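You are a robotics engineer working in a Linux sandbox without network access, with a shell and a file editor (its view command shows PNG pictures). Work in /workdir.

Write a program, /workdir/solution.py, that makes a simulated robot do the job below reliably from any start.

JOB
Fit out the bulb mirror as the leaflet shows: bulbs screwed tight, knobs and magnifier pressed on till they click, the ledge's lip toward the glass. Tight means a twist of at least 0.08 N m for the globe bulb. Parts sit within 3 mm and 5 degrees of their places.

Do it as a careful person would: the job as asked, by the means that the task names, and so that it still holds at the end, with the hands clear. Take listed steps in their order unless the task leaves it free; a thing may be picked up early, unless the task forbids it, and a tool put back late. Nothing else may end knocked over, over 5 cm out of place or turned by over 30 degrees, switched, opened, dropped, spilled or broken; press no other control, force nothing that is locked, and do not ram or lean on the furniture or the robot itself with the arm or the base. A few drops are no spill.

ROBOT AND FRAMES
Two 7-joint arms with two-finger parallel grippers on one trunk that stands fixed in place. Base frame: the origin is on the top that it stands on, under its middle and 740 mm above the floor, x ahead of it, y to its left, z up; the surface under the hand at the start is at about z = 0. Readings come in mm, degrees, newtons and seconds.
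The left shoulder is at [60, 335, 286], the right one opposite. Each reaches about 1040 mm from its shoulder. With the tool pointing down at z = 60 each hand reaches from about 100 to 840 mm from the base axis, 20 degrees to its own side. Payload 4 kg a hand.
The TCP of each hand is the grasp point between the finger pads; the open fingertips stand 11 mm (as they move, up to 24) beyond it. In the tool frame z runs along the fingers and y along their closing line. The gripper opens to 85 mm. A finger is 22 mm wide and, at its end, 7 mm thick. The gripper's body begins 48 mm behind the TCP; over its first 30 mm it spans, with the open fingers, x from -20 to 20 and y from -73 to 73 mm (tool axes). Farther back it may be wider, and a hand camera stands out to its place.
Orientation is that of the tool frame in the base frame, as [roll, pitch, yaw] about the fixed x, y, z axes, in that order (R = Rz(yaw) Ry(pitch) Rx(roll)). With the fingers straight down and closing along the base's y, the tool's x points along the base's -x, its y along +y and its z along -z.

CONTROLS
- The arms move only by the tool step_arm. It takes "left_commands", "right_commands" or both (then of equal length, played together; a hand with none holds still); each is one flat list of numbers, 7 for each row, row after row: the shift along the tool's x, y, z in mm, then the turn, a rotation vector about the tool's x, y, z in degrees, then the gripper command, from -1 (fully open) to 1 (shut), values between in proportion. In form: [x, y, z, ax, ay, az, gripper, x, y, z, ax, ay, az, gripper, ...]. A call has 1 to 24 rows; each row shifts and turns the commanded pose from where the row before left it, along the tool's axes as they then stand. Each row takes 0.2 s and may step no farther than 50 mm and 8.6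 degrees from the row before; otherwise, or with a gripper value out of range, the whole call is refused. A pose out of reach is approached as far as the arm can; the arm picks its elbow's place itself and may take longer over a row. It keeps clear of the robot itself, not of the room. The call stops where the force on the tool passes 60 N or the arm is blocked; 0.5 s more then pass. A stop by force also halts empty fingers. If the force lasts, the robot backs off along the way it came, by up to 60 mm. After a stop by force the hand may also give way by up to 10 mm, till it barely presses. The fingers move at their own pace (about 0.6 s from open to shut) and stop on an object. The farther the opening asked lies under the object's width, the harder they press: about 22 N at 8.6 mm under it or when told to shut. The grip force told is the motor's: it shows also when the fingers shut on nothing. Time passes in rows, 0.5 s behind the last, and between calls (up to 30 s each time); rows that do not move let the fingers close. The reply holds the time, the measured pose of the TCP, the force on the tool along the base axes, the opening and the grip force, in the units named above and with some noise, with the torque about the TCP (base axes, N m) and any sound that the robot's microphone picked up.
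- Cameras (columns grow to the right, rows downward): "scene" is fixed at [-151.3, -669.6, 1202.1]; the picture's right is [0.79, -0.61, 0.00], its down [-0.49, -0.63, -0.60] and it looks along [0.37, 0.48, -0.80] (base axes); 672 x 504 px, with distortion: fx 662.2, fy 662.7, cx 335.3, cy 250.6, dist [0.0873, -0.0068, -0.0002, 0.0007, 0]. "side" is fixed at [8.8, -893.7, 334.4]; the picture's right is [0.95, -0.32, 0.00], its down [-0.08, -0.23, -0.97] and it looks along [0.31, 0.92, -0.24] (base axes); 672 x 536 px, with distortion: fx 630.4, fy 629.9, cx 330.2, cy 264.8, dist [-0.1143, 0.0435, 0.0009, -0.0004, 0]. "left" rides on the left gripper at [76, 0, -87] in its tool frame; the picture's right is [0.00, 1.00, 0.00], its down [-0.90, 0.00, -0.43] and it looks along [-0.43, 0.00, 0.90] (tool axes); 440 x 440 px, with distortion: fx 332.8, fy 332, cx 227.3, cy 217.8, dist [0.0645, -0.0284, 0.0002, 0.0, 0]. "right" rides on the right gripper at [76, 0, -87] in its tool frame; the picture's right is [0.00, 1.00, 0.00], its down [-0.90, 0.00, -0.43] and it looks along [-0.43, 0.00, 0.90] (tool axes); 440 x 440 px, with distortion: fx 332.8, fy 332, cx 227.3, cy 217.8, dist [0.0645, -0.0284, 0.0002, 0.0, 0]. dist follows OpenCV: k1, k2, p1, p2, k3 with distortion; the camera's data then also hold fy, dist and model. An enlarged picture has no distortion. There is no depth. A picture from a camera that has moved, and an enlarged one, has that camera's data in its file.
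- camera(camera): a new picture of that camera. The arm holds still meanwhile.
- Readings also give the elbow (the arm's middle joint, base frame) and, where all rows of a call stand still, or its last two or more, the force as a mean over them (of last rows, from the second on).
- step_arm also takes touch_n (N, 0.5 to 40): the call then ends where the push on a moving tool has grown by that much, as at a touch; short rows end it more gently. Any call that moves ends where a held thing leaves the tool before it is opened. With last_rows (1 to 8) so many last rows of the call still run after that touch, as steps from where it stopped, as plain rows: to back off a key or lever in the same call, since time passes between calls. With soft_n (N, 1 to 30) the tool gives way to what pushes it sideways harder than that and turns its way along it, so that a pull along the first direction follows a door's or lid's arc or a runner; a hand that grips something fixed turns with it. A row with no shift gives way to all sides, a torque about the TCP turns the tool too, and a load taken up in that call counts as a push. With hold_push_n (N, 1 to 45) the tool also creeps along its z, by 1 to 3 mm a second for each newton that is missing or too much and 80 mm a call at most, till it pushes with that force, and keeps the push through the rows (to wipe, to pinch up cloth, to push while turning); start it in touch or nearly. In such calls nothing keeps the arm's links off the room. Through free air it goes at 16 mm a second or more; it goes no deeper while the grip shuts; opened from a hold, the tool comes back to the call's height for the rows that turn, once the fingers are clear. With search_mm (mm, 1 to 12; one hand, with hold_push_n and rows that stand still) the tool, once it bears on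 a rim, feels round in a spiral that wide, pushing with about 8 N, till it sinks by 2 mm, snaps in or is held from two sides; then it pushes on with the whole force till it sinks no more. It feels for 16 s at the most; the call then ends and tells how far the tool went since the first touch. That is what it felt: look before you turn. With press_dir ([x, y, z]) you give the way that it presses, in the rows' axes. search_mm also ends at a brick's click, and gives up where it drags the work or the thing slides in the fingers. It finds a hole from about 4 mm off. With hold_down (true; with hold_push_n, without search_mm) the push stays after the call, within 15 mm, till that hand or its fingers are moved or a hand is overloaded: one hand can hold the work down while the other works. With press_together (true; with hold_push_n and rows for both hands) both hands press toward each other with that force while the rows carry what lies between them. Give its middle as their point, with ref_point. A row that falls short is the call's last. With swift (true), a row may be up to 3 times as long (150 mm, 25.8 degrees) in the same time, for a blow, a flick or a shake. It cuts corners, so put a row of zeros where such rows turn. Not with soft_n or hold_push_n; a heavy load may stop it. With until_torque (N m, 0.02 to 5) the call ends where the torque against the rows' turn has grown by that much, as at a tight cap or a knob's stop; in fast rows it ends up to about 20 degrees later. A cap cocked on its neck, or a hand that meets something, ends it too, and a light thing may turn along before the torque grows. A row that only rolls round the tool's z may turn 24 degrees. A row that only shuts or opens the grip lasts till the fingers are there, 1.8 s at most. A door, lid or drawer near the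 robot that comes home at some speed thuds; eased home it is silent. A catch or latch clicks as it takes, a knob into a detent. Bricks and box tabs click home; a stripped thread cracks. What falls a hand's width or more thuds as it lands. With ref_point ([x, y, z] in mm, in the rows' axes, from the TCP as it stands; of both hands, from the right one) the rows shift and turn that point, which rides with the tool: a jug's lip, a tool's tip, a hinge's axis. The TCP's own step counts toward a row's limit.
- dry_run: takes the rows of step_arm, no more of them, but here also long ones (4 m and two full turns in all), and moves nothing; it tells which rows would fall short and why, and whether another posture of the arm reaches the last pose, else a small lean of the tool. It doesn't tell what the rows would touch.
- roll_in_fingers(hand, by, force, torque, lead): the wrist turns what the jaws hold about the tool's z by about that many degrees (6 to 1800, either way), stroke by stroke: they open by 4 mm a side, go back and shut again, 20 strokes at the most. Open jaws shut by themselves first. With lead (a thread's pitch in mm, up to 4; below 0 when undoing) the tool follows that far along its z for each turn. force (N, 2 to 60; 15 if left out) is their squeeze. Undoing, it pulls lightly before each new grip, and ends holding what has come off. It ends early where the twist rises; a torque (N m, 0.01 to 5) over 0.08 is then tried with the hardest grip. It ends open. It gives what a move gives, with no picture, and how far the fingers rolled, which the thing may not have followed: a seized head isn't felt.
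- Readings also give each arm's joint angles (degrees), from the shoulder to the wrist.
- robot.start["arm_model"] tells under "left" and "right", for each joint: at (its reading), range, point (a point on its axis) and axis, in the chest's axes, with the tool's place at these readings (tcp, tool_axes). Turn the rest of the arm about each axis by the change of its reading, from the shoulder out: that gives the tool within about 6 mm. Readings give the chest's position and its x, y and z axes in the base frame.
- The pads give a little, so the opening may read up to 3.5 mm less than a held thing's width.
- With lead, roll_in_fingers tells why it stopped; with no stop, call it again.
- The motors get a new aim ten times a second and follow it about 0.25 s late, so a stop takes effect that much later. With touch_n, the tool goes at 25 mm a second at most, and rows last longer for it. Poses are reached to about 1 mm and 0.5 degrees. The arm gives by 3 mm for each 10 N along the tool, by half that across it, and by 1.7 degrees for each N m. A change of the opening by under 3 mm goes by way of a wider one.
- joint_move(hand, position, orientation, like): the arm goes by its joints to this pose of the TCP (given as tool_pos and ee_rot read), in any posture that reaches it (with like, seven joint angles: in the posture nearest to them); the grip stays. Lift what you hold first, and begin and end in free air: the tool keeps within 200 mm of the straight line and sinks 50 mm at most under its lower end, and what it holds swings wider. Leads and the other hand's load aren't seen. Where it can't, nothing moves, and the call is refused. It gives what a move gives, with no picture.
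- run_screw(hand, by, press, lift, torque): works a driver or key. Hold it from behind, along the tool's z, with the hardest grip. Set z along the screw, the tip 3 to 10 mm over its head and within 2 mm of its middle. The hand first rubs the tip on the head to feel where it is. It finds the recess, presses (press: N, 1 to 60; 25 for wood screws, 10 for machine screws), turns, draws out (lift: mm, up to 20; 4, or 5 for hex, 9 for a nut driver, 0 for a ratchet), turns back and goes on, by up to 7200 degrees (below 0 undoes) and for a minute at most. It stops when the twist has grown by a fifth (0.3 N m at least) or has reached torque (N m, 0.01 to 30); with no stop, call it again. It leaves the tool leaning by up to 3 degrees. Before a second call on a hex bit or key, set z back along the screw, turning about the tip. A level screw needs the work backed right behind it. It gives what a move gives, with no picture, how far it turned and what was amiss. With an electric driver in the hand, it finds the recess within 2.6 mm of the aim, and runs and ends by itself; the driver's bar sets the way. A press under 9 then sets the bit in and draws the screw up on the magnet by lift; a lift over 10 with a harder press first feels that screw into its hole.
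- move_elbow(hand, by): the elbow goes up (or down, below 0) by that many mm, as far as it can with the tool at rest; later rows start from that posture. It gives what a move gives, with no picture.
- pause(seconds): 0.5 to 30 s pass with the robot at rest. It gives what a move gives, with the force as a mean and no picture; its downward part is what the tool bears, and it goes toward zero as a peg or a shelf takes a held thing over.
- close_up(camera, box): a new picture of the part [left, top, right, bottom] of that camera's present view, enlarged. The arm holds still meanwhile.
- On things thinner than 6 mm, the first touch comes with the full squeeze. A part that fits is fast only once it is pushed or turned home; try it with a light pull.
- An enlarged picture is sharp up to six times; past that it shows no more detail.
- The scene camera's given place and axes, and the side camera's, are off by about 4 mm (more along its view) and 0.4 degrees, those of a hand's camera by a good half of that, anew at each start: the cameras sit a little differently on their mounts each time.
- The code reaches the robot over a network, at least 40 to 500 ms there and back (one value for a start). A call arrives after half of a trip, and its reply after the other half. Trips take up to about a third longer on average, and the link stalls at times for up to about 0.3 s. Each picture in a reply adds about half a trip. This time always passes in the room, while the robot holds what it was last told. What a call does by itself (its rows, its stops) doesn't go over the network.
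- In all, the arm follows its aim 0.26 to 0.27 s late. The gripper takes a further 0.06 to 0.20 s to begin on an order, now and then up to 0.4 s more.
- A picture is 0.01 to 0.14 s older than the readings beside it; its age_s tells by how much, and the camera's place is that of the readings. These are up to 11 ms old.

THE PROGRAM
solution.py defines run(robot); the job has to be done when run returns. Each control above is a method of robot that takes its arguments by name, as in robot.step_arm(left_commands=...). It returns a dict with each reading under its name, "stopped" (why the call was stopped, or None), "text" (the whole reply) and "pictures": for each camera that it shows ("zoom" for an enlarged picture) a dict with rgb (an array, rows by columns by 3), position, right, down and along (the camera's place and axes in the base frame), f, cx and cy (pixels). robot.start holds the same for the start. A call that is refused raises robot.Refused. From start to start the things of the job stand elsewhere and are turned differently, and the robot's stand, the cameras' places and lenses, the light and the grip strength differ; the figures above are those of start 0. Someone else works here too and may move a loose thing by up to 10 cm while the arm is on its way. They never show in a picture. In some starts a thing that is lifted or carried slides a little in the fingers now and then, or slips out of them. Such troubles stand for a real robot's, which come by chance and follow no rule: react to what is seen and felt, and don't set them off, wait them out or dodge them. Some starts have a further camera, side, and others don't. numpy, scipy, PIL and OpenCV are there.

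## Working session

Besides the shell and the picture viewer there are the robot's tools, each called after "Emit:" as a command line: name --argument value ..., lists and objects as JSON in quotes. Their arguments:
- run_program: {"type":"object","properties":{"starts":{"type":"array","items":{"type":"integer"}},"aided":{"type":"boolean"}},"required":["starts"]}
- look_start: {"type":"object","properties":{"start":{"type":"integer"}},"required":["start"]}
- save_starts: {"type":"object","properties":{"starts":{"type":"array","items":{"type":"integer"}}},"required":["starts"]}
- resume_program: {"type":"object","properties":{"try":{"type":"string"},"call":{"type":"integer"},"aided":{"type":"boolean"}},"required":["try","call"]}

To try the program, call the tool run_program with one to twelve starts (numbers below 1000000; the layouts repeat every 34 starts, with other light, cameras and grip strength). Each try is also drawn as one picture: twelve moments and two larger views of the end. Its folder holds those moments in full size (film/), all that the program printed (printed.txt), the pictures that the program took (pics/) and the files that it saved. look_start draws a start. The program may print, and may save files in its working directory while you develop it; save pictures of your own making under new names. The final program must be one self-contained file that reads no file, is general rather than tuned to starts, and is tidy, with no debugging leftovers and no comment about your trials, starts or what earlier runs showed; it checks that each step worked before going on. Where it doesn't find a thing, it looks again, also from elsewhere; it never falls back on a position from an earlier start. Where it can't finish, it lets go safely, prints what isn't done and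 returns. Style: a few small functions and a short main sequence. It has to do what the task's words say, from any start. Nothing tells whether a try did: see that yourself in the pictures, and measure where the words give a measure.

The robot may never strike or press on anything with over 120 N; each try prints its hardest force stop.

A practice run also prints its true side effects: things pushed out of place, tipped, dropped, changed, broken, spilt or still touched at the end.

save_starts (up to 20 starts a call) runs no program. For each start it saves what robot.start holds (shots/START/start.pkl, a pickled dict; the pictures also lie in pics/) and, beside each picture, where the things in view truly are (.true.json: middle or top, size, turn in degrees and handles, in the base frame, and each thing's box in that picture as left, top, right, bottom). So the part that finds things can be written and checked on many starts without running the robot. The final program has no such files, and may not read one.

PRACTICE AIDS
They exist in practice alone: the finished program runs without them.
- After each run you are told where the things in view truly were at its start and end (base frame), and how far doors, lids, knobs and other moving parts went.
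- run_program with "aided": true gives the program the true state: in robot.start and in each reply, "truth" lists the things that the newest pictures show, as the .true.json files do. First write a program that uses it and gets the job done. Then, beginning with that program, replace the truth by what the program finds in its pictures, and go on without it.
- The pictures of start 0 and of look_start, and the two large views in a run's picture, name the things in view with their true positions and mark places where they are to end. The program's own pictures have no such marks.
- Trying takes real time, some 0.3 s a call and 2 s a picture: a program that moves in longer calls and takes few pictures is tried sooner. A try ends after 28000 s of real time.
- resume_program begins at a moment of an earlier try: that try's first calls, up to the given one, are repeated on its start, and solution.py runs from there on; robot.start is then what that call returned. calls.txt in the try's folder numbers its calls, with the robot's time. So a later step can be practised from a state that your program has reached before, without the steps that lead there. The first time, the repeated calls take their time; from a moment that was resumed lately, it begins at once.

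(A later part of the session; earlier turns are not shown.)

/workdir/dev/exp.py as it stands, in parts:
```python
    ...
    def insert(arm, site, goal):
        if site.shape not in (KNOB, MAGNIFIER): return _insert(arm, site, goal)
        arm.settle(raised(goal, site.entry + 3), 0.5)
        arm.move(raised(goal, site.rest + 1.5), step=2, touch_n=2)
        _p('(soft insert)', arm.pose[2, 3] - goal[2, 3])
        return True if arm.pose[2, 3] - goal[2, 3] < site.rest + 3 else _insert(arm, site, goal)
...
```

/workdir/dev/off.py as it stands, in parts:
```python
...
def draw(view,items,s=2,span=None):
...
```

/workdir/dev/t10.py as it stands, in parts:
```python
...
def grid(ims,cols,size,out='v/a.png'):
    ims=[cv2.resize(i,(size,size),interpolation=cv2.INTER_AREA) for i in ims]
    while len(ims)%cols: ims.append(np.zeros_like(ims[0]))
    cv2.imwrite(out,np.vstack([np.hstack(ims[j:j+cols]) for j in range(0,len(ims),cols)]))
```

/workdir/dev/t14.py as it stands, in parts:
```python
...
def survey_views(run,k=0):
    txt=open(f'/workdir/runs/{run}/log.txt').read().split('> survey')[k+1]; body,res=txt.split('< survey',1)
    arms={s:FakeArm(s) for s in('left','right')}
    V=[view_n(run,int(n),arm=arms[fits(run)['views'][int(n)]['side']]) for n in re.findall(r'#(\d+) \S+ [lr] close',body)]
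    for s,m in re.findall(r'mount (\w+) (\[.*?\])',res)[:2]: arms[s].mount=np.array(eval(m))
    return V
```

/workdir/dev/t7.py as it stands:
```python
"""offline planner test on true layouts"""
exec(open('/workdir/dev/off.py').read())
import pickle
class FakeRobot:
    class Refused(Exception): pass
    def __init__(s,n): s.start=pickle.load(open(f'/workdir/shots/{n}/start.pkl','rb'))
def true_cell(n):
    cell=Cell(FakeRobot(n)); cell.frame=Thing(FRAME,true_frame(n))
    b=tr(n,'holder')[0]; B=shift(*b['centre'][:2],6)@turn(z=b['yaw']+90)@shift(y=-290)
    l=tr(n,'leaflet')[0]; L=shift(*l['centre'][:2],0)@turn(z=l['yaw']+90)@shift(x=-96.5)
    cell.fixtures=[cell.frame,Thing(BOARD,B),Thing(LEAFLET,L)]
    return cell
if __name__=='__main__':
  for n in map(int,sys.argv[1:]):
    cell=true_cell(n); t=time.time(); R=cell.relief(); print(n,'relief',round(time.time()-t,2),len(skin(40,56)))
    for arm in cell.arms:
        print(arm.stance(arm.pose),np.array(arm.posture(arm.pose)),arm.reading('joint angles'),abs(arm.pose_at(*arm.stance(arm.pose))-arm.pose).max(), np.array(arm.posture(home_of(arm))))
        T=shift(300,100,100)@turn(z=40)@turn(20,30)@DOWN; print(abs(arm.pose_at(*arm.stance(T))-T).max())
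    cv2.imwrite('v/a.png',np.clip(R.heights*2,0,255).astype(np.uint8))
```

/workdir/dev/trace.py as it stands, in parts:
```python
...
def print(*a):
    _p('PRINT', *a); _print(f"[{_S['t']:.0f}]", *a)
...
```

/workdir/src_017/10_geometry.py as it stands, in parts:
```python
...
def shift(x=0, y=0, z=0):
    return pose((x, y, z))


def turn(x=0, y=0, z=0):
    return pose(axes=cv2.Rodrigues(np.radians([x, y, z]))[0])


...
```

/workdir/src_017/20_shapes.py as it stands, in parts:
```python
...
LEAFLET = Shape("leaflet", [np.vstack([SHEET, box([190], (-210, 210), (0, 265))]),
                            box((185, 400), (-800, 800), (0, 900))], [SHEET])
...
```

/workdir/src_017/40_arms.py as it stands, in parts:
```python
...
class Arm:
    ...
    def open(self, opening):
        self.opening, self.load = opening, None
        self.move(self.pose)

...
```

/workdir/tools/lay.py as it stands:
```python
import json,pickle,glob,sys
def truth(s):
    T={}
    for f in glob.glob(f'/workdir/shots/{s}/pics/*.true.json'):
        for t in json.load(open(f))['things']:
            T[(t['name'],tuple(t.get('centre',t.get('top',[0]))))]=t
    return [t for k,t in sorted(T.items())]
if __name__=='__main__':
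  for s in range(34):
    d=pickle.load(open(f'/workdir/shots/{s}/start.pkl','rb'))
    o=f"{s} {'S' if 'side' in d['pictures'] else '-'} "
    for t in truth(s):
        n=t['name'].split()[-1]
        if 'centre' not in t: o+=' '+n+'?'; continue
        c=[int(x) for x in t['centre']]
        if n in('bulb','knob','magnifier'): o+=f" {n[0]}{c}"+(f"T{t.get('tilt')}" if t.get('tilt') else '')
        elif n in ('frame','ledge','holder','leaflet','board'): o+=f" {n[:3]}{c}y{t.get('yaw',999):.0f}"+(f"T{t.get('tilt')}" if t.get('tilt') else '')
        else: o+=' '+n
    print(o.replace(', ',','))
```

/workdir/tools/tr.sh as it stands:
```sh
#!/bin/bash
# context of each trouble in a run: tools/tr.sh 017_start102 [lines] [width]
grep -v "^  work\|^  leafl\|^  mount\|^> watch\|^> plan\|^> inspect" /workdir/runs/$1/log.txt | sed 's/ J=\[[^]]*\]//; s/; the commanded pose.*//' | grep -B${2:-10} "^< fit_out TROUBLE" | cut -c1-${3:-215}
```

```bash
cd /workdir && tools/tr.sh 018_start120 45 230; echo ======; tools/tr.sh 018_start127 14 260
```

```text
  fit[measure] ag=0.47 d=[-0.3,0.4,0.3,1.8,-2.4,-0.1] knob [410.0,-314.2,16.3]z[0.96,0.01,0.29] T72.9 true [410.0, -314.0, 16.0] yaw 49.0 T0 err [-0.0,-0.2,0.3]
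< inspect cpu 2.6 knob [409.5,-314.3,16.1]z[-0.00,-0.00,1.00] T0.1 true [410.0, -314.0, 16.0] yaw 49.0 T0 err [-0.5,-0.3,0.1]
< plan cpu 4.1 ['r 1.3 w28 lean0 rel0 direct', 'r 1.3 w28 lean0 rel0 direct']
> pick_up t=358 #208 
    #210 367.6 r step_11  p=[408.8,-314.6,104.1] r=[-179.9,0.3,16.2] F=[0.2,0.2,-0.3] M=[-0.04,-0.03,0.0] w=85.2 
    #211 367.6 r close  p=[408.8,-314.6,104.1] r=[-179.9,0.3,16.2] F=[0.2,0.2,-0.3] M=[-0.04,-0.03,0.0] w=85.2 
  fit[pick_up] ag=0.71 d=[0.1,-0.3,-0.0,-0.0,0.6,0.1] knob [409.4,-313.9,16.1]z[-0.01,0.00,1.00] T0.7 true [410.0, -314.0, 16.0] yaw 49.0 T0 err [-0.6,0.1,0.1]
    #212 369.2 r step_1  p=[408.8,-314.7,104.6] r=[-179.9,0.2,16.3] F=[0.4,1.2,0.7] M=[0.0,-0.03,0.02] w=43.9 
    #213 370.3 r step_2  p=[409.6,-314.3,74.8] r=[180.0,-0.3,16.3] F=[0.5,-0.8,-0.1] M=[0.02,0.02,-0.03] w=43.9 
    #214 372.6 r step_8 {'touch_n': 4} p=[409.2,-314.8,37.7] r=[180.0,-0.3,16.4] F=[-0.9,-0.2,0.2] M=[0.01,-0.02,0.01] w=43.9 
    #215 373.5 r step_1  p=[409.5,-315.0,33.8] r=[179.7,0.2,16.8] F=[0.8,0.1,0.3] M=[0.0,0.02,0.02] w=43.9 
    #216 374.8 r step_1  p=[409.4,-314.6,33.8] r=[179.8,0.1,16.9] F=[0.0,0.0,0.7] M=[0.0,-0.01,0.0] w=27.2 
    #217 376.8 r step_6  p=[410.8,-314.3,102.8] r=[179.7,0.1,16.8] F=[-0.2,0.2,-0.3] M=[0.01,0.03,0.0] w=27.2 
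> place t=377 #217 
    #218 dry r NO right hand would fall short: row 8, 9, 10, 11 (row 8: joint 1 at its end (1 is at the shoulder); short by 50.0 mm and 4.0 degrees; another posture of the arm reaches the last pose)
    #219 dry r NO right hand would fall short: row 8, 9, 10, 11 (row 8: joint 1 at its end (1 is at the shoulder); short by 46.0 mm and 4.0 degrees; another posture of the arm reaches the last pose)
    #220 dry r NO right hand would fall short: row 8, 9, 10, 11 (row 8: joint 1 at its end (1 is at the shoulder); short by 28.0 mm and 2.0 degrees; another posture of the arm reaches the last pose)
    #221 dry r NO right hand would fall short: row 8, 9, 10, 11 (row 8: joint 1 at its end (1 is at the shoulder); short by 50.0 mm and 8.0 degrees; another posture of the arm reaches the last pose)
    #222 dry r NO right hand would fall short: row 8, 9, 10, 11 (row 8: joint 1 at its end (1 is at the shoulder); short by 46.0 mm and 7.0 degrees; another posture of the arm reaches the last pose)
    #223 dry r NO right hand would fall short: row 8, 9, 10, 11 (row 8: joint 1 at its end (1 is at the shoulder); short by 31.0 mm and 5.0 degrees; another posture of the arm reaches the last pose)
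    #224 dry r NO right hand would fall short: row 8, 9, 10, 11 (row 8: joint 1 at its end (1 is at the shoulder); short by 51.0 mm and 11.0 degrees; another posture of the arm reaches the last pose)
    #225 dry r NO right hand would fall short: row 8, 9, 10, 11 (row 8: joint 1 at its end (1 is at the shoulder); short by 46.0 mm and 10.0 degrees; another posture of the arm reaches the last pose)
    #226 dry r NO right hand would fall short: row 8, 9, 10, 11 (row 8: joint 1, 7 at its end (1 is at the shoulder); short by 34.0 mm and 8.0 degrees; another posture of the arm reaches the last pose)
    #227 dry r NO right hand would fall short: row 7, 8, 9, 10, 11 (row 7: joint 1, 7 at its end (1 is at the shoulder); short by 16.0 mm and 5.0 degrees; another posture of the arm reaches the last pose)
    #228 dry r NO right hand would fall short: row 7, 8, 9, 10, 11 (row 7: joint 1, 7 at its end (1 is at the shoulder); short by 12.0 mm and 4.0 degrees; another posture of the arm reaches the last pose)
    #229 dry r NO right hand would fall short: row 7, 8, 9, 10, 11 (row 7: joint 1, 7 at its end (1 is at the shoulder); short by 24.0 mm and 7.0 degrees; another posture of the arm reaches the last pose)
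    #230 dry r NO right hand would fall short: row 8, 9, 10, 11 (row 8: joint 1 at its end (1 is at the shoulder); short by 49.0 mm and 7.0 degrees; another posture of the arm reaches the last pose)
    #231 dry r NO right hand would fall short: row 8, 9, 10, 11 (row 8: joint 1 at its end (1 is at the shoulder); short by 44.0 mm and 6.0 degrees; another posture of the arm reaches the last pose)
    #232 dry r NO right hand would fall short: row 8, 9, 10, 11 (row 8: joint 1 at its end (1 is at the shoulder); short by 27.0 mm and 3.0 degrees; another posture of the arm reaches the last pose)
    #233 dry r NO right hand would fall short: row 8, 9, 10, 11 (row 8: joint 1 at its end (1 is at the shoulder); short by 47.0 mm and 9.0 degrees; another posture of the arm reaches the last pose)
    #234 dry r NO right hand would fall short: row 8, 9, 10, 11 (row 8: joint 1 at its end (1 is at the shoulder); short by 44.0 mm and 8.0 degrees; another posture of the arm reaches the last pose)
    #235 dry r NO right hand would fall short: row 8, 9, 10, 11 (row 8: joint 1 at its end (1 is at the shoulder); short by 31.0 mm and 6.0 degrees; another posture of the arm reaches the last pose)
    #236 dry r NO right hand would fall short: row 8, 9, 10, 11 (row 8: joint 1 at its end (1 is at the shoulder); short by 50.0 mm and 2.0 degrees; another posture of the arm reaches the last pose)
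    #237 dry r NO right hand would fall short: row 8, 9, 10, 11 (row 8: joint 1 at its end (1 is at the shoulder); short by 46.0 mm and 2.0 degrees; another posture of the arm reaches the last pose)
    #238 dry r NO right hand would fall short: row 8, 9, 10, 11 (row 8: joint 1 at its end (1 is at the shoulder); short by 31.0 mm and 1.0 degrees; another posture of the arm reaches the last pose)
    #239 dry r NO right hand would fall short: row 6, 7, 8, 9, 10, 11 (row 6: joint 1, 7 at its end (1 is at the shoulder); short by 11.0 mm and 4.0 degrees; another posture of the arm reaches the last pose)
    #240 dry r NO right hand would fall short: row 6, 7, 8, 9, 10, 11 (row 6: joint 1, 7 at its end (1 is at the shoulder); short by 9.0 mm and 4.0 degrees; another posture of the arm reaches the last pose)
    #241 dry r NO right hand would fall short: row 6, 7, 8, 9, 10, 11 (row 6: joint 1, 6, 7 at its end (1 is at the shoulder); short by 22.0 mm and 9.0 degrees; another posture of the arm reaches the last pose)
    #242 dry r NO right hand would fall short: row 8, 9, 10, 11 (row 8: joint 1 at its end (1 is at the shoulder); short by 49.0 mm and 13.0 degrees; another posture of the arm reaches the last pose)
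    #243 dry r NO right hand would fall short: row 8, 9, 10, 11 (row 8: joint 1 at its end (1 is at the shoulder); short by 44.0 mm and 12.0 degrees; another posture of the arm reaches the last pose)
    #244 dry r NO right hand would fall short: row 8, 9, 10, 11 (row 8: joint 1 at its end (1 is at the shoulder); short by 30.0 mm and 8.0 degrees; another posture of the arm reaches the last pose)
    #245 dry r NO right hand would fall short: row 5, 6, 7, 8, 9, 10, 11 (row 5: joint 6, 7 at its end (1 is at the shoulder); short by 28.0 mm and 14.0 degrees; another posture of the arm reaches the last pose)
    #246 dry r NO right hand would fall short: row 5, 6, 7, 8, 9, 10, 11 (row 5: joint 6, 7 at its end (1 is at the shoulder); short by 28.0 mm and 15.0 degrees; another posture of the arm reaches the last pose)
    #247 dry r NO right hand would fall short: row 5, 6, 7, 8, 9, 10, 11 (row 5: joint 6, 7 at its end (1 is at the shoulder); short by 41.0 mm and 22.0 degrees; another posture of the arm reaches the last pose)
< place TROUBLE no hand can get there
< fit_out TROUBLE no hand can get there
======
    #203 461.8 r step_1  p=[194.7,169.3,81.6] r=[-179.7,5.1,46.5] F=[0.1,-0.6,0.7] M=[0.02,0.01,0.0] w=27.8 
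    #204 462.9 r step_1  p=[193.4,170.3,83.3] r=[179.9,5.4,46.5] F=[0.3,-0.5,0.5] M=[0.01,0.03,0.0] w=27.8 
    #205 463.9 r step_1  p=[193.5,170.2,81.4] r=[-179.4,5.5,46.5] F=[0.2,-0.9,0.0] M=[-0.02,0.0,-0.04] w=27.8 
    #206 465.0 r step_1  p=[193.9,170.5,82.7] r=[179.9,5.3,46.5] F=[-0.7,0.3,-0.8] M=[-0.01,0.0,0.0] w=27.8 
    #207 466.8 r step_5 {'touch_n': 4} p=[194.7,171.4,70.2] r=[-179.6,5.3,46.4] F=[1.9,-0.4,0.8] M=[-0.03,-0.03,-0.01] w=27.8 
    #208 468.9 r step_6 {'hold_push_n': 10} p=[194.2,170.9,69.0] r=[-179.7,5.4,46.5] F=[0.8,-3.6,9.0] M=[-0.1,-0.07,0.07] w=27.8 ['heard: snap']
< insert cpu 0.0 in=True off=[0.1,0.2,-0.1]
    #209 470.9 r step_1  p=[194.4,171.0,69.1] r=[-179.6,5.5,46.5] F=[-0.5,0.4,-0.2] M=[-0.01,0.01,0.03] w=44.0 
    #210 472.6 r step_4  p=[193.8,172.5,113.0] r=[-179.6,5.4,46.5] F=[0.4,0.4,1.2] M=[-0.06,0.03,0.02] w=44.0 
> check t=473 #210 
    #211 474.1 l step_1  p=[236.4,27.1,272.9] r=[-179.8,29.7,-74.7] F=[0.2,-0.1,0.2] M=[0.0,0.0,0.01] w=85.2 
    #212 dry r NO right hand would fall short: row 1, 2, 3, 4, 5, 6, 7, 8, 9, 10 (row 1: the arm would meet the other arm; short by 212.0 mm and 0.0 degrees; another posture of the arm reaches the last pose)
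    #213 476.1 r step_6  p=[194.2,172.5,129.6] r=[-179.6,5.4,46.5] F=[-0.3,0.7,-0.3] M=[0.01,-0.02,-0.03] w=44.0 ['right hand out of reach,approached as far as the arm can: row 1 (row 1: the arm would meet the other arm; sho']
< check TROUBLE the right hand did not arrive: out of reach
< fit_out TROUBLE the right hand did not arrive: out of reach
```

```bash
cd /workdir && tools/tr.sh 018_start119 14 230; echo ======; tools/tr.sh 018_start117 14 230; grep -A14 "^< survey" runs/018_start117/log.txt | cut -c1-150 | head -40
```

```text
  fit[measure] ag=0.66 d=[0.4,0.7,0.9,5.5,-4.3,0.4] knob [186.8,-75.9,14.1]z[-0.30,0.04,0.95] T17.8 true [187.0, -76.0, 14.0] yaw -19.0 T23 err [-0.2,0.1,0.1]
  fit[measure] ag=0.47 d=[0.0,0.0,0.0,-1.4,-1.1,-0.6] knob [186.9,-75.7,12.6]z[0.97,0.20,0.13] T82.6 true [187.0, -76.0, 14.0] yaw -19.0 T23 err [-0.1,0.3,-1.4]
  fit[measure] ag=0.47 d=[0.1,0.4,0.3,2.0,0.8,-0.5] knob [186.9,-75.8,12.8]z[0.97,0.19,0.14] T81.9 true [187.0, -76.0, 14.0] yaw -19.0 T23 err [-0.1,0.2,-1.2]
< inspect cpu 2.9 knob [186.8,-75.9,14.1]z[-0.30,0.04,0.95] T17.8 true [187.0, -76.0, 14.0] yaw -19.0 T23 err [-0.2,0.1,0.1]
< plan cpu 2.9 ['r 1.7 w28 lean2 rel20 direct', 'r 1.8 w28 lean8 rel10 direct']
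> pick_up t=498 #209 
    #210 505.5 l joint  p=[289.4,530.7,300.2] r=[179.9,-0.2,35.0] F=[1.3,0.7,0.6] M=[-0.02,0.0,0.01] w=84.9 
    #212 511.2 r step_19  p=[186.3,-78.6,102.4] r=[179.0,2.3,-3.9] F=[0.2,-0.6,-0.3] M=[0.0,-0.04,0.01] w=85.5 
    #213 511.2 r close  p=[186.3,-78.6,102.4] r=[179.0,2.3,-3.9] F=[0.2,-0.6,-0.3] M=[0.0,-0.04,0.01] w=85.5 
  fit[pick_up] ag=0.72 d=[0.1,-0.7,0.3,-0.2,-0.7,-0.1] knob [187.2,-75.4,14.5]z[-0.30,0.02,0.95] T17.5 true [187.0, -76.0, 14.0] yaw -19.0 T23 err [0.2,0.6,0.5]
    #214 513.5 r step_1  p=[186.0,-78.2,102.7] r=[179.1,2.2,-3.8] F=[-0.2,-0.1,0.7] M=[0.0,-0.01,-0.02] w=44.0 
    #215 514.8 r step_2  p=[187.2,-74.9,74.0] r=[179.1,2.2,-4.3] F=[0.4,0.1,0.6] M=[-0.03,0.0,0.02] w=44.0 
    #216 517.7 r step_8 {'touch_n': 4} p=[189.0,-75.0,34.2] r=[179.1,2.2,-4.3] F=[-0.2,0.2,0.2] M=[0.02,-0.01,-0.02] w=44.0 ['stopped in row 8 (right hand): the force on the tool changed by as much as was asked
< pick_up TROUBLE the right hand did not arrive: stopped in row 8 (right hand): the force on the tool changed by as much as was asked
< fit_out TROUBLE the right hand did not arrive: stopped in row 8 (right hand): the force on the tool changed by as much as was asked
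======
< fit_out cpu 12.0 DONE the left knob
> fit_out t=449 #204 the right knob
    #205 451.0 r step_1  p=[208.8,-22.9,207.4] r=[180.0,15.3,105.0] F=[0.3,-0.5,-0.1] M=[0.0,0.01,0.02] w=85.0 
    #207 457.7 r step_24  p=[528.5,-233.3,260.7] r=[-178.6,9.3,-39.1] F=[0.2,-0.4,-0.1] M=[0.02,-0.05,-0.01] w=85.0 
    #208 461.1 r step_13  p=[594.4,-464.2,161.8] r=[-180.0,15.1,-105.1] F=[0.7,0.0,-0.4] M=[0.01,-0.02,0.01] w=85.0 
    #209 461.1 r close  p=[594.4,-464.2,161.8] r=[-180.0,15.1,-105.1] F=[0.7,0.0,-0.4] M=[0.01,-0.02,0.01] w=85.0 
    #211 466.8 r step_18  p=[600.5,-405.2,244.2] r=[179.9,-12.1,0.1] F=[-0.3,-0.7,-0.5] M=[-0.05,0.01,0.01] w=85.0 
    #212 466.8 r close  p=[600.5,-405.2,244.2] r=[179.9,-12.1,0.1] F=[-0.3,-0.7,-0.5] M=[-0.05,0.01,0.01] w=85.0 
  fit[measure] ag=0.71 d=[-0.1,0.8,1.3,7.7,-0.3,-0.4] knob [606.9,-405.4,10.4]z[0.11,0.02,0.99] T6.3 true [607.0, -406.0, 10.0] yaw -149.0 T0 err [-0.1,0.6,0.4]
  fit[measure] ag=0.71 d=[0.1,-0.8,1.3,-7.7,0.3,-0.4] knob [606.9,-405.4,10.4]z[0.11,0.02,0.99] T6.3 true [607.0, -406.0, 10.0] yaw -149.0 T0 err [-0.1,0.6,0.4]
  fit[measure] ag=0.39 d=[0.1,-0.2,-0.2,-1.9,0.0,-0.4] knob [607.9,-406.3,11.1]z[0.85,-0.51,0.15] T81.2 true [607.0, -406.0, 10.0] yaw -149.0 T0 err [0.9,-0.3,1.1]
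  fit[measure] ag=0.41 d=[-0.0,0.5,0.0,1.4,0.7,0.2] knob [607.6,-406.1,10.9]z[0.82,-0.54,0.18] T79.8 true [607.0, -406.0, 10.0] yaw -149.0 T0 err [0.6,-0.1,0.9]
< inspect cpu 2.9 knob [606.9,-405.4,10.4]z[0.11,0.02,0.99] T6.3 true [607.0, -406.0, 10.0] yaw -149.0 T0 err [-0.1,0.6,0.4]
< plan cpu 13.7 []
< fit_out TROUBLE no knob is to be seen that a hand can take
< survey cpu 79.1 
  mount left [-1.68,-0.22,-6.17,-0.04,0.08,0.08]
  mount right [-2.41,1.71,2.32,-0.36,0.41,-0.02]
  frame [326.4,4.1,39.7]z[-0.00,-0.00,1.00] yaw -15.4
  work board [361.3,-40.1,6.0]z[-0.00,-0.00,1.00] yaw -0.3
  leaflet [532.4,-183.5,0.0]z[-0.00,0.00,1.00] yaw -0.3
  ledge [294.6,-419.7,8.6]z[-0.04,-1.00,-0.06] yaw -2.3
  knob [455.7,-282.8,15.7]z[-0.02,0.13,0.99] yaw 0.6
  magnifier [353.5,-286.7,14.9]z[0.02,-0.05,1.00] yaw -0.6
  bulb [386.5,379.6,57.4]z[-0.01,-0.03,1.00] yaw -0.3
  bulb [202.2,289.5,57.6]z[0.01,-0.01,1.00] yaw -0.3
  knob [609.1,-406.2,7.5]z[-0.16,0.19,0.97] yaw 1.4
  bulb [529.7,258.0,57.2]z[-0.03,-0.02,1.00] yaw -0.0
  bulb [276.7,385.3,57.6]z[0.01,-0.01,1.00] yaw 0.1
  bulb [286.9,288.9,60.8]z[0.50,-0.48,0.72] yaw 8.3
--
< survey cpu 81.7 
  mount left [-1.63,-0.24,-6.04,-0.03,0.09,0.09]
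  mount right [-2.40,1.68,2.26,-0.38,0.40,-0.04]
  frame [326.3,3.9,39.6]z[-0.00,-0.00,1.00] yaw -15.4
  work board [361.0,-40.2,6.0]z[0.00,0.00,1.00] yaw -0.3
  leaflet [559.3,-74.4,-0.0]z[0.00,-0.00,1.00] yaw 2.0
  magnifier [353.1,-286.6,15.0]z[0.03,-0.06,1.00] yaw -0.5
  bulb [386.3,379.7,56.9]z[-0.01,-0.02,1.00] yaw 0.2
  bulb [202.0,289.9,57.4]z[0.01,-0.00,1.00] yaw -0.4
  bulb [529.5,257.8,56.9]z[-0.04,-0.04,1.00] yaw -0.0
  knob [609.2,-406.3,7.4]z[-0.19,0.20,0.96] yaw 97.0
  bulb [276.4,385.4,57.1]z[0.02,-0.01,1.00] yaw -0.1
  bulb [286.6,289.1,60.7]z[0.51,-0.48,0.72] yaw 8.4
  bulb [439.7,213.5,59.0]z[-0.48,-0.53,0.70] yaw -9.8
> fit_out t=632 #290 the right knob
```

```bash
cd /workdir && cat dev/t14.py dev/t10.py dev/t11.py dev/t18.py; python3 - <<'E'
import sys,glob,re
sys.path.insert(0,'tools')
from lay import truth
for d in sorted(glob.glob('runs/01[2-8]_start*')):
    s=int(d.split('start')[1])
    try: L=open(d+'/log.txt').read()
    except: continue
    t=[x for x in truth(s%34) if 'leaflet' in x['name']]
    b=[x for x in truth(s%34) if 'board' in x['name']]
    f=re.findall(r'^  leaflet \[(.*?)\].*yaw (\S+)',L,re.M)
    print(d[5:], s%34, [(x['centre'][0]-96.5,x['centre'][1],x['yaw']) for x in t][:1], f)
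E
```

```text
exec(open('/workdir/dev/t11.py').read())
def survey_views(run,k=0):
    txt=open(f'/workdir/runs/{run}/log.txt').read().split('> survey')[k+1]; body,res=txt.split('< survey',1)
    arms={s:FakeArm(s) for s in('left','right')}
    V=[view_n(run,int(n),arm=arms[fits(run)['views'][int(n)]['side']]) for n in re.findall(r'#(\d+) \S+ [lr] close',body)]
    for s,m in re.findall(r'mount (\w+) (\[.*?\])',res)[:2]: arms[s].mount=np.array(eval(m))
    return V
exec(open('/workdir/dev/off.py').read())
import pickle,functools
@functools.lru_cache(None)
def fits(run): return pickle.load(open(f'/workdir/runs/{run}/trace.pkl','rb'))
@functools.lru_cache(None)
def picmap(run):
    fs=sorted(glob.glob(f'/workdir/runs/{run}/pics/*_zoom.png'),key=lambda f:int(os.path.basename(f).split('_')[0]))
    return dict(zip(sorted(fits(run)['views']),fs))
def view_n(run,n,mount=None,arm=None):
    d=fits(run)['views'][n]; a=arm or FakeArm(d['side'])
    if arm is None: a.mount=d['mount'] if mount is None else mount
    v=mkview(picmap(run)[n],a,d['width'],d['tool']); v.truth=d['truth']; v.n=n; return v
def views_for(run,F): return [view_n(run,n,mount) for n,tool,mount,side,width in F['views']]
def grid(ims,cols,size,out='v/a.png'):
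    ims=[cv2.resize(i,(size,size),interpolation=cv2.INTER_AREA) for i in ims]
    while len(ims)%cols: ims.append(np.zeros_like(ims[0]))
    cv2.imwrite(out,np.vstack([np.hstack(ims[j:j+cols]) for j in range(0,len(ims),cols)]))
"""rebuild a cell from a log"""
__name__='x'; exec(open('/workdir/dev/t7.py').read()); exec(open('/workdir/dev/t10.py').read().split('\n',1)[1])
import re
SH={s.name:s for s in (FRAME,BOARD,LEAFLET,KNOB,MAGNIFIER,BULB,LEDGE)}
def mkpose(p,z,yaw):
    z=unit(np.array(z,float)); h=np.array([np.cos(np.radians(yaw)),np.sin(np.radians(yaw)),0])
    x=unit(h-np.dot(h,z)*z) if abs(z[2])<0.7 else unit(h-Z*np.dot(h,z)/z[2])
    return pose(p,np.c_[x,np.cross(z,x),z])
def log_cell(run,k=0):
    s=int(run.split('start')[1]); cell=Cell(FakeRobot(s%34)); txt=open(f'/workdir/runs/{run}/log.txt').read().split('< survey')[k+1].split('> fit_out')[0]
    T=[Thing(SH[m[0]],mkpose(eval(m[1]),eval(m[2]),float(m[3]))) for m in re.findall(r'^  ([a-z ]+?) (\[.*?\])z(\[.*?\]) yaw (\S+)',txt,re.M)]
    cell.fixtures,cell.loose=T[:3],T[3:]; cell.frame=T[0]; return cell
"""true and false finds in first surveys"""
exec(open('/workdir/dev/t14.py').read())
for run in sys.argv[1:]:
    V=survey_views(run,0); s=int(run.split('start')[1]); t=time.time(); out=[]
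    T={sh:[np.array(t['centre']) for t in tr(s,sh.name)] for sh in FINDERS}
    for sh,f in FINDERS.items():
        mid={'bulb':(0,0,-16),'ledge':(0,4.5,0)}.get(sh.name,(0,0,0)); F=f(V,SEARCHED)
        good=[max([ag for ag,W in F if norm(apply(W,mid)-c)<12],default=0) for c in T[sh]]
        bad=sorted([(round(ag,2),min(((norm(W[:2,3]-c[:2]),o.name[0]) for o in T for c in T[o]))) for ag,W in F if all(norm(apply(W,mid)-c)>=12 for c in T[sh]) and ag>0.38],reverse=True)
        out.append(f"{sh.name[0]} {np.round(sorted(good)[:2],2)} bad "+' '.join(f"{a}{n if d<25 else '-'}" for a,(d,n) in bad[:4]))
    print(run,' | '.join(out),round(time.time()-t),'s',flush=True)
012_start14 14 [(539.5, -38.0, -93.0)] []
013_start11 11 [(496.5, 55.0, -90.0)] [('497.8,54.9,3.3', '-0.0'), ('497.7,54.8,3.0', '0.0'), ('497.7,54.9,3.6', '-0.0'), ('497.9,54.5,3.9', '0.0'), ('497.9,54.8,3.5', '0.0'), ('497.7,54.9,3.4', '-0.1'), ('498.0,54.7,3.6', '-0.1'), ('498.0,55.0,3.2', '-0.0'), ('497.9,55.1,5.0', '-0.1'), ('497.9,54.8,3.2', '-0.0'), ('497.7,54.9,2.9', '0.1'), ('498.0,54.7,3.7', '-0.0')]
013_start31 31 [(546.5, -95.0, -90.0)] [('546.3,-93.0,2.7', '-0.1'), ('546.5,-93.6,2.4', '-0.0'), ('546.8,-93.4,2.0', '-0.1'), ('546.6,-93.4,2.4', '-0.1'), ('546.4,-93.8,2.2', '0.0'), ('546.8,-93.4,1.8', '-0.1'), ('546.5,-93.4,1.9', '0.1'), ('546.5,-93.2,2.0', '-0.0'), ('546.7,-93.7,1.6', '-0.0'), ('546.6,-93.4,1.8', '0.0')]
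013_start4 4 [(546.5, -95.0, -90.0)] [('547.6,-95.3,4.7', '0.0'), ('547.6,-95.2,4.0', '-0.1'), ('547.5,-95.5,3.3', '-0.1')]
014_start0 0 [(546.5, -45.0, -90.0)] [('546.9,-45.7,4.8', '-0.1'), ('546.9,-45.9,4.6', '-0.1')]
014_start11 11 [(496.5, 55.0, -90.0)] [('497.7,54.9,3.9', '-0.1')]
014_start27 27 [(548.5, 59.0, -90.0)] [('548.8,59.8,3.1', '-0.4'), ('549.0,59.8,3.2', '-0.4'), ('548.8,60.4,3.2', '-0.4')]
014_start29 29 [(553.5, -44.0, -90.0)] [('553.7,-44.3,3.3', '0.3'), ('553.5,-44.3,3.5', '0.3'), ('553.6,-44.3,3.1', '0.3'), ('553.4,-44.4,3.5', '0.4'), ('553.4,-44.5,3.5', '0.4')]
014_start3 3 [(546.5, -45.0, -90.0)] [('547.1,-44.6,3.0', '-0.1'), ('547.0,-44.6,3.1', '-0.1'), ('546.8,-44.1,3.3', '-0.1'), ('547.0,-44.9,3.1', '-0.0'), ('547.1,-44.5,3.1', '-0.1')]
014_start31 31 [(546.5, -95.0, -90.0)] [('546.7,-93.3,3.9', '-0.0'), ('546.6,-93.4,3.8', '-0.1')]
014_start5 5 [(496.5, 5.0, -90.0)] [('496.9,6.0,4.3', '0.0'), ('496.7,6.0,4.6', '-0.0'), ('496.6,5.2,5.0', '0.1')]
014_start8 8 [(546.5, -95.0, -90.0)] [('545.9,-95.8,3.7', '-0.0'), ('546.3,-96.1,3.0', '-0.1'), ('545.9,-95.9,3.5', '-0.1'), ('546.0,-96.2,3.7', '-0.0'), ('546.2,-95.7,3.4', '0.1')]
015_start8 8 [(546.5, -95.0, -90.0)] []
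016_start69 1 [(496.5, 55.0, -90.0)] [('485.4,51.0,0.0', '-0.3'), ('484.8,50.6,0.0', '-0.1'), ('497.1,55.9,-0.0', '-0.0'), ('485.5,51.2,0.0', '-0.1'), ('497.4,54.6,-0.0', '0.1'), ('485.2,51.4,0.0', '-0.3'), ('497.2,56.1,-0.0', '-0.0'), ('497.1,56.3,-0.0', '-0.0'), ('502.0,59.4,-0.0', '-0.1'), ('485.5,51.4,0.0', '-0.3'), ('497.0,56.2,0.0', '-0.1'), ('485.1,50.4,0.0', '-0.1'), ('484.8,50.2,0.0', '-0.1'), ('485.4,51.1,0.0', '-0.2')]
016_start71 3 [(546.5, -45.0, -90.0)] [('554.3,-39.5,-0.0', '-0.1'), ('554.2,-39.7,-0.0', '-0.0'), ('554.0,-39.5,-0.0', '-0.1'), ('554.1,-39.6,-0.0', '-0.0'), ('554.8,-39.2,-0.0', '-0.0'), ('547.0,-43.1,-0.0', '-0.1'), ('554.5,-40.0,-0.0', '0.1'), ('554.8,-38.1,-0.0', '-0.2'), ('553.7,-39.3,-0.0', '-0.1'), ('554.6,-39.8,-0.0', '-0.1'), ('547.3,-42.7,-0.0', '-0.0'), ('554.0,-39.9,-0.0', '-0.0'), ('554.3,-39.3,-0.0', '-0.1'), ('554.2,-39.4,-0.0', '-0.1')]
016_start74 6 [(496.5, 5.0, -90.0)] [('482.6,12.4,-0.0', '0.1'), ('481.4,12.9,0.0', '-0.1'), ('482.0,12.0,0.0', '0.1'), ('481.8,-4.3,0.0', '0.3'), ('481.5,13.7,0.0', '-0.2'), ('482.6,12.3,-0.0', '0.2'), ('498.8,7.1,0.0', '0.3'), ('481.8,13.0,0.0', '-0.1'), ('482.3,13.0,-0.0', '0.3'), ('498.9,8.9,-0.0', '0.1'), ('481.6,13.5,0.0', '-0.1'), ('481.8,12.4,0.0', '0.5'), ('498.8,8.0,0.0', '0.2'), ('482.6,12.3,-0.0', '0.2')]
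016_start76 8 [(546.5, -95.0, -90.0)] [('553.7,-91.7,-0.0', '-0.0'), ('547.4,-96.3,-0.0', '0.0'), ('553.1,-91.7,-0.0', '0.2'), ('549.9,-95.8,0.0', '-0.9'), ('547.7,-96.4,-0.0', '-0.0'), ('552.9,-91.2,0.0', '-0.1'), ('547.5,-96.9,0.0', '-0.0'), ('547.5,-95.8,-0.0', '-0.0'), ('547.1,-96.6,-0.0', '0.0'), ('547.6,-96.6,-0.0', '0.1'), ('547.3,-96.2,0.0', '-0.0'), ('547.3,-97.2,-0.0', '0.0'), ('547.7,-96.2,0.0', '-0.0'), ('547.4,-96.5,-0.0', '-0.0')]
016_start78 10 [(553.5, 129.0, -89.0)] [('533.4,119.0,-0.0', '0.0'), ('534.4,12.4,-0.0', '0.1'), ('554.2,126.8,0.0', '1.2'), ('534.3,12.8,-0.0', '0.0'), ('533.9,128.6,0.0', '-0.0'), ('533.4,133.8,0.0', '-0.0'), ('533.8,133.5,0.0', '-0.0'), ('534.3,12.1,-0.0', '0.0'), ('534.1,127.0,-0.0', '0.2'), ('534.0,124.3,0.0', '0.0'), ('556.0,126.7,0.0', '1.7'), ('554.8,128.5,0.0', '0.7'), ('533.7,133.7,0.0', '-0.1'), ('533.7,108.0,0.0', '0.2')]
016_start81 13 [(546.5, 5.0, -90.0)] [('546.7,3.6,-0.0', '-0.1'), ('546.5,6.8,-0.0', '-0.1'), ('546.4,4.0,-0.0', '0.0'), ('548.3,9.6,0.0', '-0.4'), ('534.5,-107.9,0.0', '-0.0'), ('549.8,6.3,0.0', '0.9'), ('546.3,6.7,-0.0', '0.0'), ('546.7,3.7,0.0', '0.0'), ('534.2,-6.0,0.0', '-0.1'), ('534.4,-108.1,0.0', '0.0'), ('546.6,4.4,-0.0', '-0.0'), ('546.4,6.7,-0.0', '-0.0'), ('534.5,-107.5,-0.0', '0.0'), ('546.4,3.7,-0.0', '-0.1')]
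016_start82 14 [(539.5, -38.0, -93.0)] [('541.9,-30.0,-0.0', '-3.3'), ('548.7,-27.2,-0.0', '-3.3'), ('541.9,-32.9,-0.0', '-3.5'), ('541.8,-33.6,-0.0', '-3.4'), ('542.6,-29.9,-0.0', '-3.5'), ('540.8,-31.6,-0.0', '-3.3'), ('541.9,-29.7,-0.0', '-3.5'), ('548.8,-27.7,-0.0', '-3.3'), ('548.7,-27.4,0.0', '-3.1'), ('542.5,-29.9,-0.0', '-3.4'), ('541.6,-31.1,-0.0', '-3.4'), ('548.4,-28.0,0.0', '-3.2'), ('542.4,-29.6,-0.0', '-3.3'), ('542.4,-29.6,-0.0', '-3.3')]
016_start88 20 [(546.5, -45.0, -90.0)] [('552.7,-40.3,-0.0', '0.1'), ('552.5,-39.6,-0.0', '-0.2'), ('546.2,-44.7,0.0', '0.1'), ('546.1,-45.5,0.0', '0.1'), ('553.2,-39.9,-0.0', '0.1'), ('552.1,-40.4,-0.0', '-0.1'), ('552.5,-48.4,-0.0', '0.1'), ('544.3,-46.3,0.0', '0.7'), ('551.8,-48.2,-0.0', '-0.5'), ('552.5,-40.4,-0.0', '-0.1'), ('552.3,-39.7,-0.0', '-0.1'), ('552.3,-48.3,-0.0', '-0.0'), ('552.7,-40.1,-0.0', '0.0'), ('552.6,-40.2,0.0', '-0.0')]
016_start89 21 [(553.5, -69.0, -89.0)] [('554.4,-70.8,-0.0', '0.9'), ('554.6,-71.0,-0.0', '0.8'), ('554.3,-68.5,-0.0', '0.9'), ('554.0,-70.9,-0.0', '0.9'), ('535.2,-75.5,-0.0', '0.0'), ('553.9,-68.3,-0.0', '0.8'), ('535.1,-60.1,0.0', '0.0'), ('554.3,-68.9,-0.0', '1.0'), ('554.2,-70.9,-0.0', '0.9'), ('535.2,-75.0,-0.0', '0.2'), ('553.9,-68.7,-0.0', '0.9'), ('535.3,-75.0,0.0', '0.3'), ('535.3,-75.9,0.0', '0.1'), ('554.5,-70.9,-0.0', '0.9')]
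016_start92 24 [(554.5, 51.0, -90.0)] [('534.3,63.5,-0.0', '-0.3'), ('533.6,54.1,-0.0', '-0.4'), ('534.2,61.5,-0.0', '-0.1'), ('533.9,64.4,-0.0', '-0.0'), ('534.2,62.0,-0.0', '-0.2'), ('533.9,48.0,0.0', '-0.0'), ('555.8,50.3,-0.0', '0.3'), ('534.1,61.0,-0.0', '-0.1'), ('533.7,64.3,-0.0', '-0.0'), ('533.8,48.0,-0.0', '-0.1'), ('533.9,54.0,-0.0', '-0.3'), ('533.9,65.2,-0.0', '-0.3'), ('534.0,62.1,-0.0', '-0.1'), ('534.0,63.3,-0.0', '-0.2')]
016_start94 26 [(550.5, -9.0, -90.0)] [('551.0,-6.7,-0.0', '-0.0'), ('557.9,-2.6,-0.0', '0.0'), ('557.7,-1.7,-0.0', '-0.1'), ('557.1,-3.2,-0.0', '0.1'), ('551.8,-6.2,0.0', '-0.0'), ('557.4,-1.6,-0.0', '-0.1'), ('551.4,-6.3,-0.0', '-0.0'), ('551.1,-10.0,-0.0', '-0.1'), ('550.9,-7.1,0.0', '0.0'), ('551.7,-7.2,0.0', '0.0'), ('557.5,-1.5,-0.0', '-0.3'), ('551.3,-5.9,-0.0', '0.0'), ('557.8,-2.2,0.0', '-0.1'), ('557.4,-2.3,0.0', '-0.1')]
016_start97 29 [(553.5, -44.0, -90.0)] [('560.6,-38.7,-0.0', '0.2'), ('560.8,-39.8,-0.0', '0.3'), ('554.3,-46.1,-0.0', '0.4'), ('554.3,-45.9,-0.0', '0.3'), ('554.6,-43.6,-0.0', '0.4'), ('560.3,-51.0,-0.0', '0.3'), ('554.5,-45.9,-0.0', '0.4'), ('561.4,-38.8,-0.0', '0.3'), ('560.3,-39.7,-0.0', '0.4'), ('561.1,-40.2,-0.0', '0.3'), ('560.6,-38.4,-0.0', '0.3'), ('560.6,-48.5,-0.0', '0.4'), ('561.1,-39.4,-0.0', '0.3'), ('560.4,-39.2,-0.0', '0.4')]
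017_start102 0 [(546.5, -45.0, -90.0)] [('548.4,-46.6,-0.0', '-0.0'), ('548.5,-47.0,-0.0', '-0.0')]
017_start103 1 [(496.5, 55.0, -90.0)] [('485.6,52.3,0.0', '-0.1'), ('484.0,53.6,0.0', '-0.7'), ('485.0,51.1,0.0', '0.0')]
017_start107 5 [(496.5, 5.0, -90.0)] [('499.4,7.6,0.0', '0.0'), ('502.4,10.3,-0.0', '0.3'), ('495.7,4.7,0.0', '0.1')]
017_start110 8 [(546.5, -95.0, -90.0)] [('546.9,-94.7,-0.0', '0.0'), ('547.1,-94.4,-0.0', '0.0')]
017_start111 9 [(546.5, -45.0, -90.0)] [('551.8,-41.8,-0.0', '0.7')]
017_start115 13 [(546.5, 5.0, -90.0)] [('547.6,4.4,0.0', '-0.0'), ('548.0,5.9,-0.0', '-0.1'), ('551.6,-2.9,-0.0', '1.0'), ('548.3,5.4,0.0', '-0.3'), ('549.4,4.6,-0.0', '-0.3'), ('548.3,4.2,0.0', '-0.2')]
017_start116 14 [(539.5, -38.0, -93.0)] [('540.8,-31.4,-0.0', '-3.4'), ('541.0,-31.0,-0.0', '-3.4'), ('540.9,-33.3,-0.0', '-3.6')]
017_start131 29 [(553.5, -44.0, -90.0)] [('553.2,59.9,-0.0', '0.4'), ('554.0,-44.9,0.0', '0.4'), ('554.0,-44.8,0.0', '0.4'), ('553.4,-44.8,0.0', '0.3')]
018_start104 2 [(553.5, 40.0, -90.0)] [('555.9,40.7,-0.0', '-0.2')]
018_start109 7 [(546.5, 55.0, -90.0)] [('549.1,54.1,-0.0', '-0.0'), ('548.9,54.3,-0.0', '0.0')]
018_start114 12 [(546.5, -45.0, -90.0)] [('547.0,-44.6,-0.0', '0.0')]
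018_start117 15 [(553.5, -73.0, -89.0)] [('532.4,-183.5,0.0', '-0.3'), ('559.3,-74.4,-0.0', '2.0')]
018_start118 16 [(546.5, -45.0, -90.0)] [('548.3,-44.8,-0.0', '-0.1'), ('548.8,-45.5,-0.0', '-0.1')]
018_start119 17 [(553.5, -79.0, -89.0)] [('535.6,-71.1,0.0', '0.1'), ('535.2,-70.9,-0.0', '-0.0')]
018_start120 18 [(548.5, -39.0, -89.0)] [('533.2,-32.7,0.0', '-0.5'), ('534.1,71.7,0.0', '0.1')]
018_start121 19 [(546.5, -45.0, -90.0)] [('558.0,-44.5,-0.0', '-3.8')]
018_start124 22 [(499.5, -3.0, -90.0)] [('501.5,-3.1,0.0', '0.1')]
018_start125 23 [(548.5, -20.0, -90.0)] [('550.3,-22.1,-0.0', '0.1')]
018_start127 25 [(546.5, 105.0, -90.0)] [('547.8,106.9,-0.0', '-0.1'), ('548.1,106.4,-0.0', '-0.1')]
018_start149 13 [(546.5, 5.0, -90.0)] [('547.0,4.4,0.0', '-0.0'), ('548.0,4.7,0.0', '-0.1'), ('534.7,113.7,-0.0', '-0.0'), ('533.5,3.3,0.0', '-0.7'), ('548.0,3.5,0.0', '-0.1'), ('534.6,-109.0,-0.0', '0.1'), ('533.9,19.7,0.0', '-0.8')]
```

```bash
cd /workdir && diff <(sed -n '/def find_large/,/def stem_axes/p' src_013/35_finding.py) <(sed -n '/def find_large/,/def stem_axes/p' src/35_finding.py); grep -n -A3 "^SHEET" src_013/20_shapes.py; grep -n "LEAFLET" src_013/60_work.py
cat > dev/t20.py <<'E'
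exec(open('/workdir/dev/t14.py').read())
run=sys.argv[1]; V=survey_views(run,int(sys.argv[2])); s=int(run.split('start')[1])
t=tr(s,'leaflet')[0]; print(t)
T=shift(t['centre'][0]-96.5,t['centre'][1],3.5)@turn(z=t['yaw']+90)
grid([draw(v,[(LEAFLET,T)],1) for v in V],6,300)
E
python3 dev/t20.py 018_start117 0
```

```text
1,3c1,5
< def find_large(views, shape, guesses):
<     agreeing, where = best_fit(views, shape, guesses, sigma=(15, 15, 2, 0.5, 0.5, 4), spans=(14, 10, 7, 5, 3, 2, 1.5))
<     if agreeing < 0.35:
---
> def find_large(views, shape, guesses, play):
>     """Finds a large flat thing, whose height and slope are known to within its play."""
>     sigma = (15, 15, play, play / 4, play / 4, 4)
>     agreeing, where = best_fit(views, shape, guesses, sigma=sigma, spans=(14, 10, 7, 5, 3, 2, 1.5))
>     if agreeing < 0.3:
5c7
<     return Thing(shape, where)
---
>     return Thing(shape, fit(views, shape, where, sigma)[0])
9,10c11,12
<     spots = rectangles(views, "pink", (320, 260), 39, SEARCHED, 1)
<     return find_large(views, FRAME, [spot @ turn(z=yaw) @ shift(y=5) for spot in spots for yaw in (0, 180)])
---
>     spots = rectangles(views, "pink", (320, 260), FACE, SEARCHED, 1)
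>     return find_large(views, FRAME, [spot @ turn(z=yaw) @ shift(y=5) for spot in spots for yaw in (0, 180)], 2)
21c23,24
<     return find_large(views, shape, distinct([(merit[k], shift(*places[k])) for k in np.argsort(-merit)[:60]], 15)[:4])
---
>     guesses = distinct([(merit[k], shift(*places[k])) for k in np.argsort(-merit)[:60]], 15)
>     return find_large(views, shape, guesses[:4], 0.02)
24,74c27
< def stem_axis(views, centre):
<     """The axis of a bulb with its globe there, for which both flanks of the stem lie on edges."""
<     axes = directions(2000)
<     axes = axes[centre[2] - 48 * axes[:, 2] > -3]
<     heights = np.arange(-18, -49, -3)
<     radii = np.interp(-heights, [-z for _, z in STEM], [r for r, _ in STEM])[:, None]
<     merit = 0
<     for view in views:
<         ray = unit(centre - view.camera[:3, 3])
<         middle, aside = heights[:, None] * axes[:, None], radii * unit(np.cross(axes, ray))[:, None]
<         flanks = lineness(view, centre + middle + np.array([aside, -aside]), axes[:, None], 1.2)
<         shown = norm(np.cross(middle + aside, ray)) > GLOBE + 2
<         merit = merit + (shown * (flanks.min(axis=0) + 0.2 * flanks.max(axis=0) - 0.15)).sum(axis=1)
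<     return axes[merit.argmax()]
< 
< 
< def find_bulbs(views, area):
<     globe, rated = Shape("globe", BULB.pieces[:1], tint="any"), []
<     for spot in round_spots(views, GLOBE, np.arange(18, 92, 6), area, 18 if area is SEARCHED else 4):
<         agreeing, where = best_fit(views, globe, [spot], sigma=(5, 5, 8, 0.1, 0.1, 0.1))
<         if agreeing > 0.3:
<             axes = [stem_axis(views_of(views, where[:3, 3], 9), where[:3, 3])] + [Z] * int(where[2, 3] > 47)
<             guesses = [shift(*where[:3, 3]) @ tipped(Z, axis) for axis in axes]
<             rated.append(best_fit(views, BULB, guesses, sigma=(1, 1, 1, 3, 3, 3), spans=(2.5, 1.5, 1)))
<     return rated
< 
< 
< def find_magnifiers(views, area):
<     return [best_fit(views, MAGNIFIER, [raised(spot, -drop) @ turn(x=flip) for drop, flip in ((9, 0), (3, 0), (4, 180))],
<                      sigma=(4, 4, 4, 6, 6, 6))
<             for spot in round_spots(views, 25.5, np.arange(12, 66, 6), area, 6 if area is SEARCHED else 2)]
< 
< 
< def find_gold(views, area, shape, rests):
<     """Finds gold parts; each way to rest is told by the size from above, the middle's height and the attitudes."""
<     return [best_fit(views, shape, [spot @ turn(z=yaw) @ attitude for attitude in attitudes for yaw in (0, 180)],
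<                      sigma=(5, 5, 5, 8, 8, 8))
<             for (size, height, attitudes), floor in product(rests, (5, 40))
<             for spot in rectangles(views, "gold", size, floor + height, area, 4 if area is SEARCHED else 2)]
< 
< 
< def find_knobs(views, area):
<     return find_gold(views, area, KNOB, [((26, 26), 10, [turn()]), ((26, 20), 14, [turn(x=90)])])
< 
< 
< def find_ledges(views, area):
<     return find_gold(views, area, LEDGE, [((70, 46), 4, [turn(x=90), turn(x=-102)]),
<                                           ((70, 14), 23, [turn(), turn(x=180)])])
< 
< 
< FINDERS = {LEDGE: find_ledges, KNOB: find_knobs, MAGNIFIER: find_magnifiers, BULB: find_bulbs}
---
> def stem_axes(views, centre):
63:SHEET = np.vstack([box([0], (-210, 210), [2]), box([150], (-210, 210), [262])])
64-LEAFLET = Shape("leaflet", [np.vstack([SHEET, box([190], (-210, 210), (0, 265))]),
65-                            box((185, 400), (-800, 800), (0, 900))], [SHEET])
66-
84:    cell.fixtures = [cell.frame, find_facing(views, BOARD, (220, 480), 6), find_facing(views, LEAFLET, (420, 680), 0)]
{'name': 'bulb mirror leaflet', 'centre': [650.0, -73.0, 133.0], 'size': [420.0, 193.0, 265.0], 'yaw': -89.0, 'tilt': 0, 'foot_top_z': [0.0, 265.0], 'box': [-3, 198, 159, 448]}
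```

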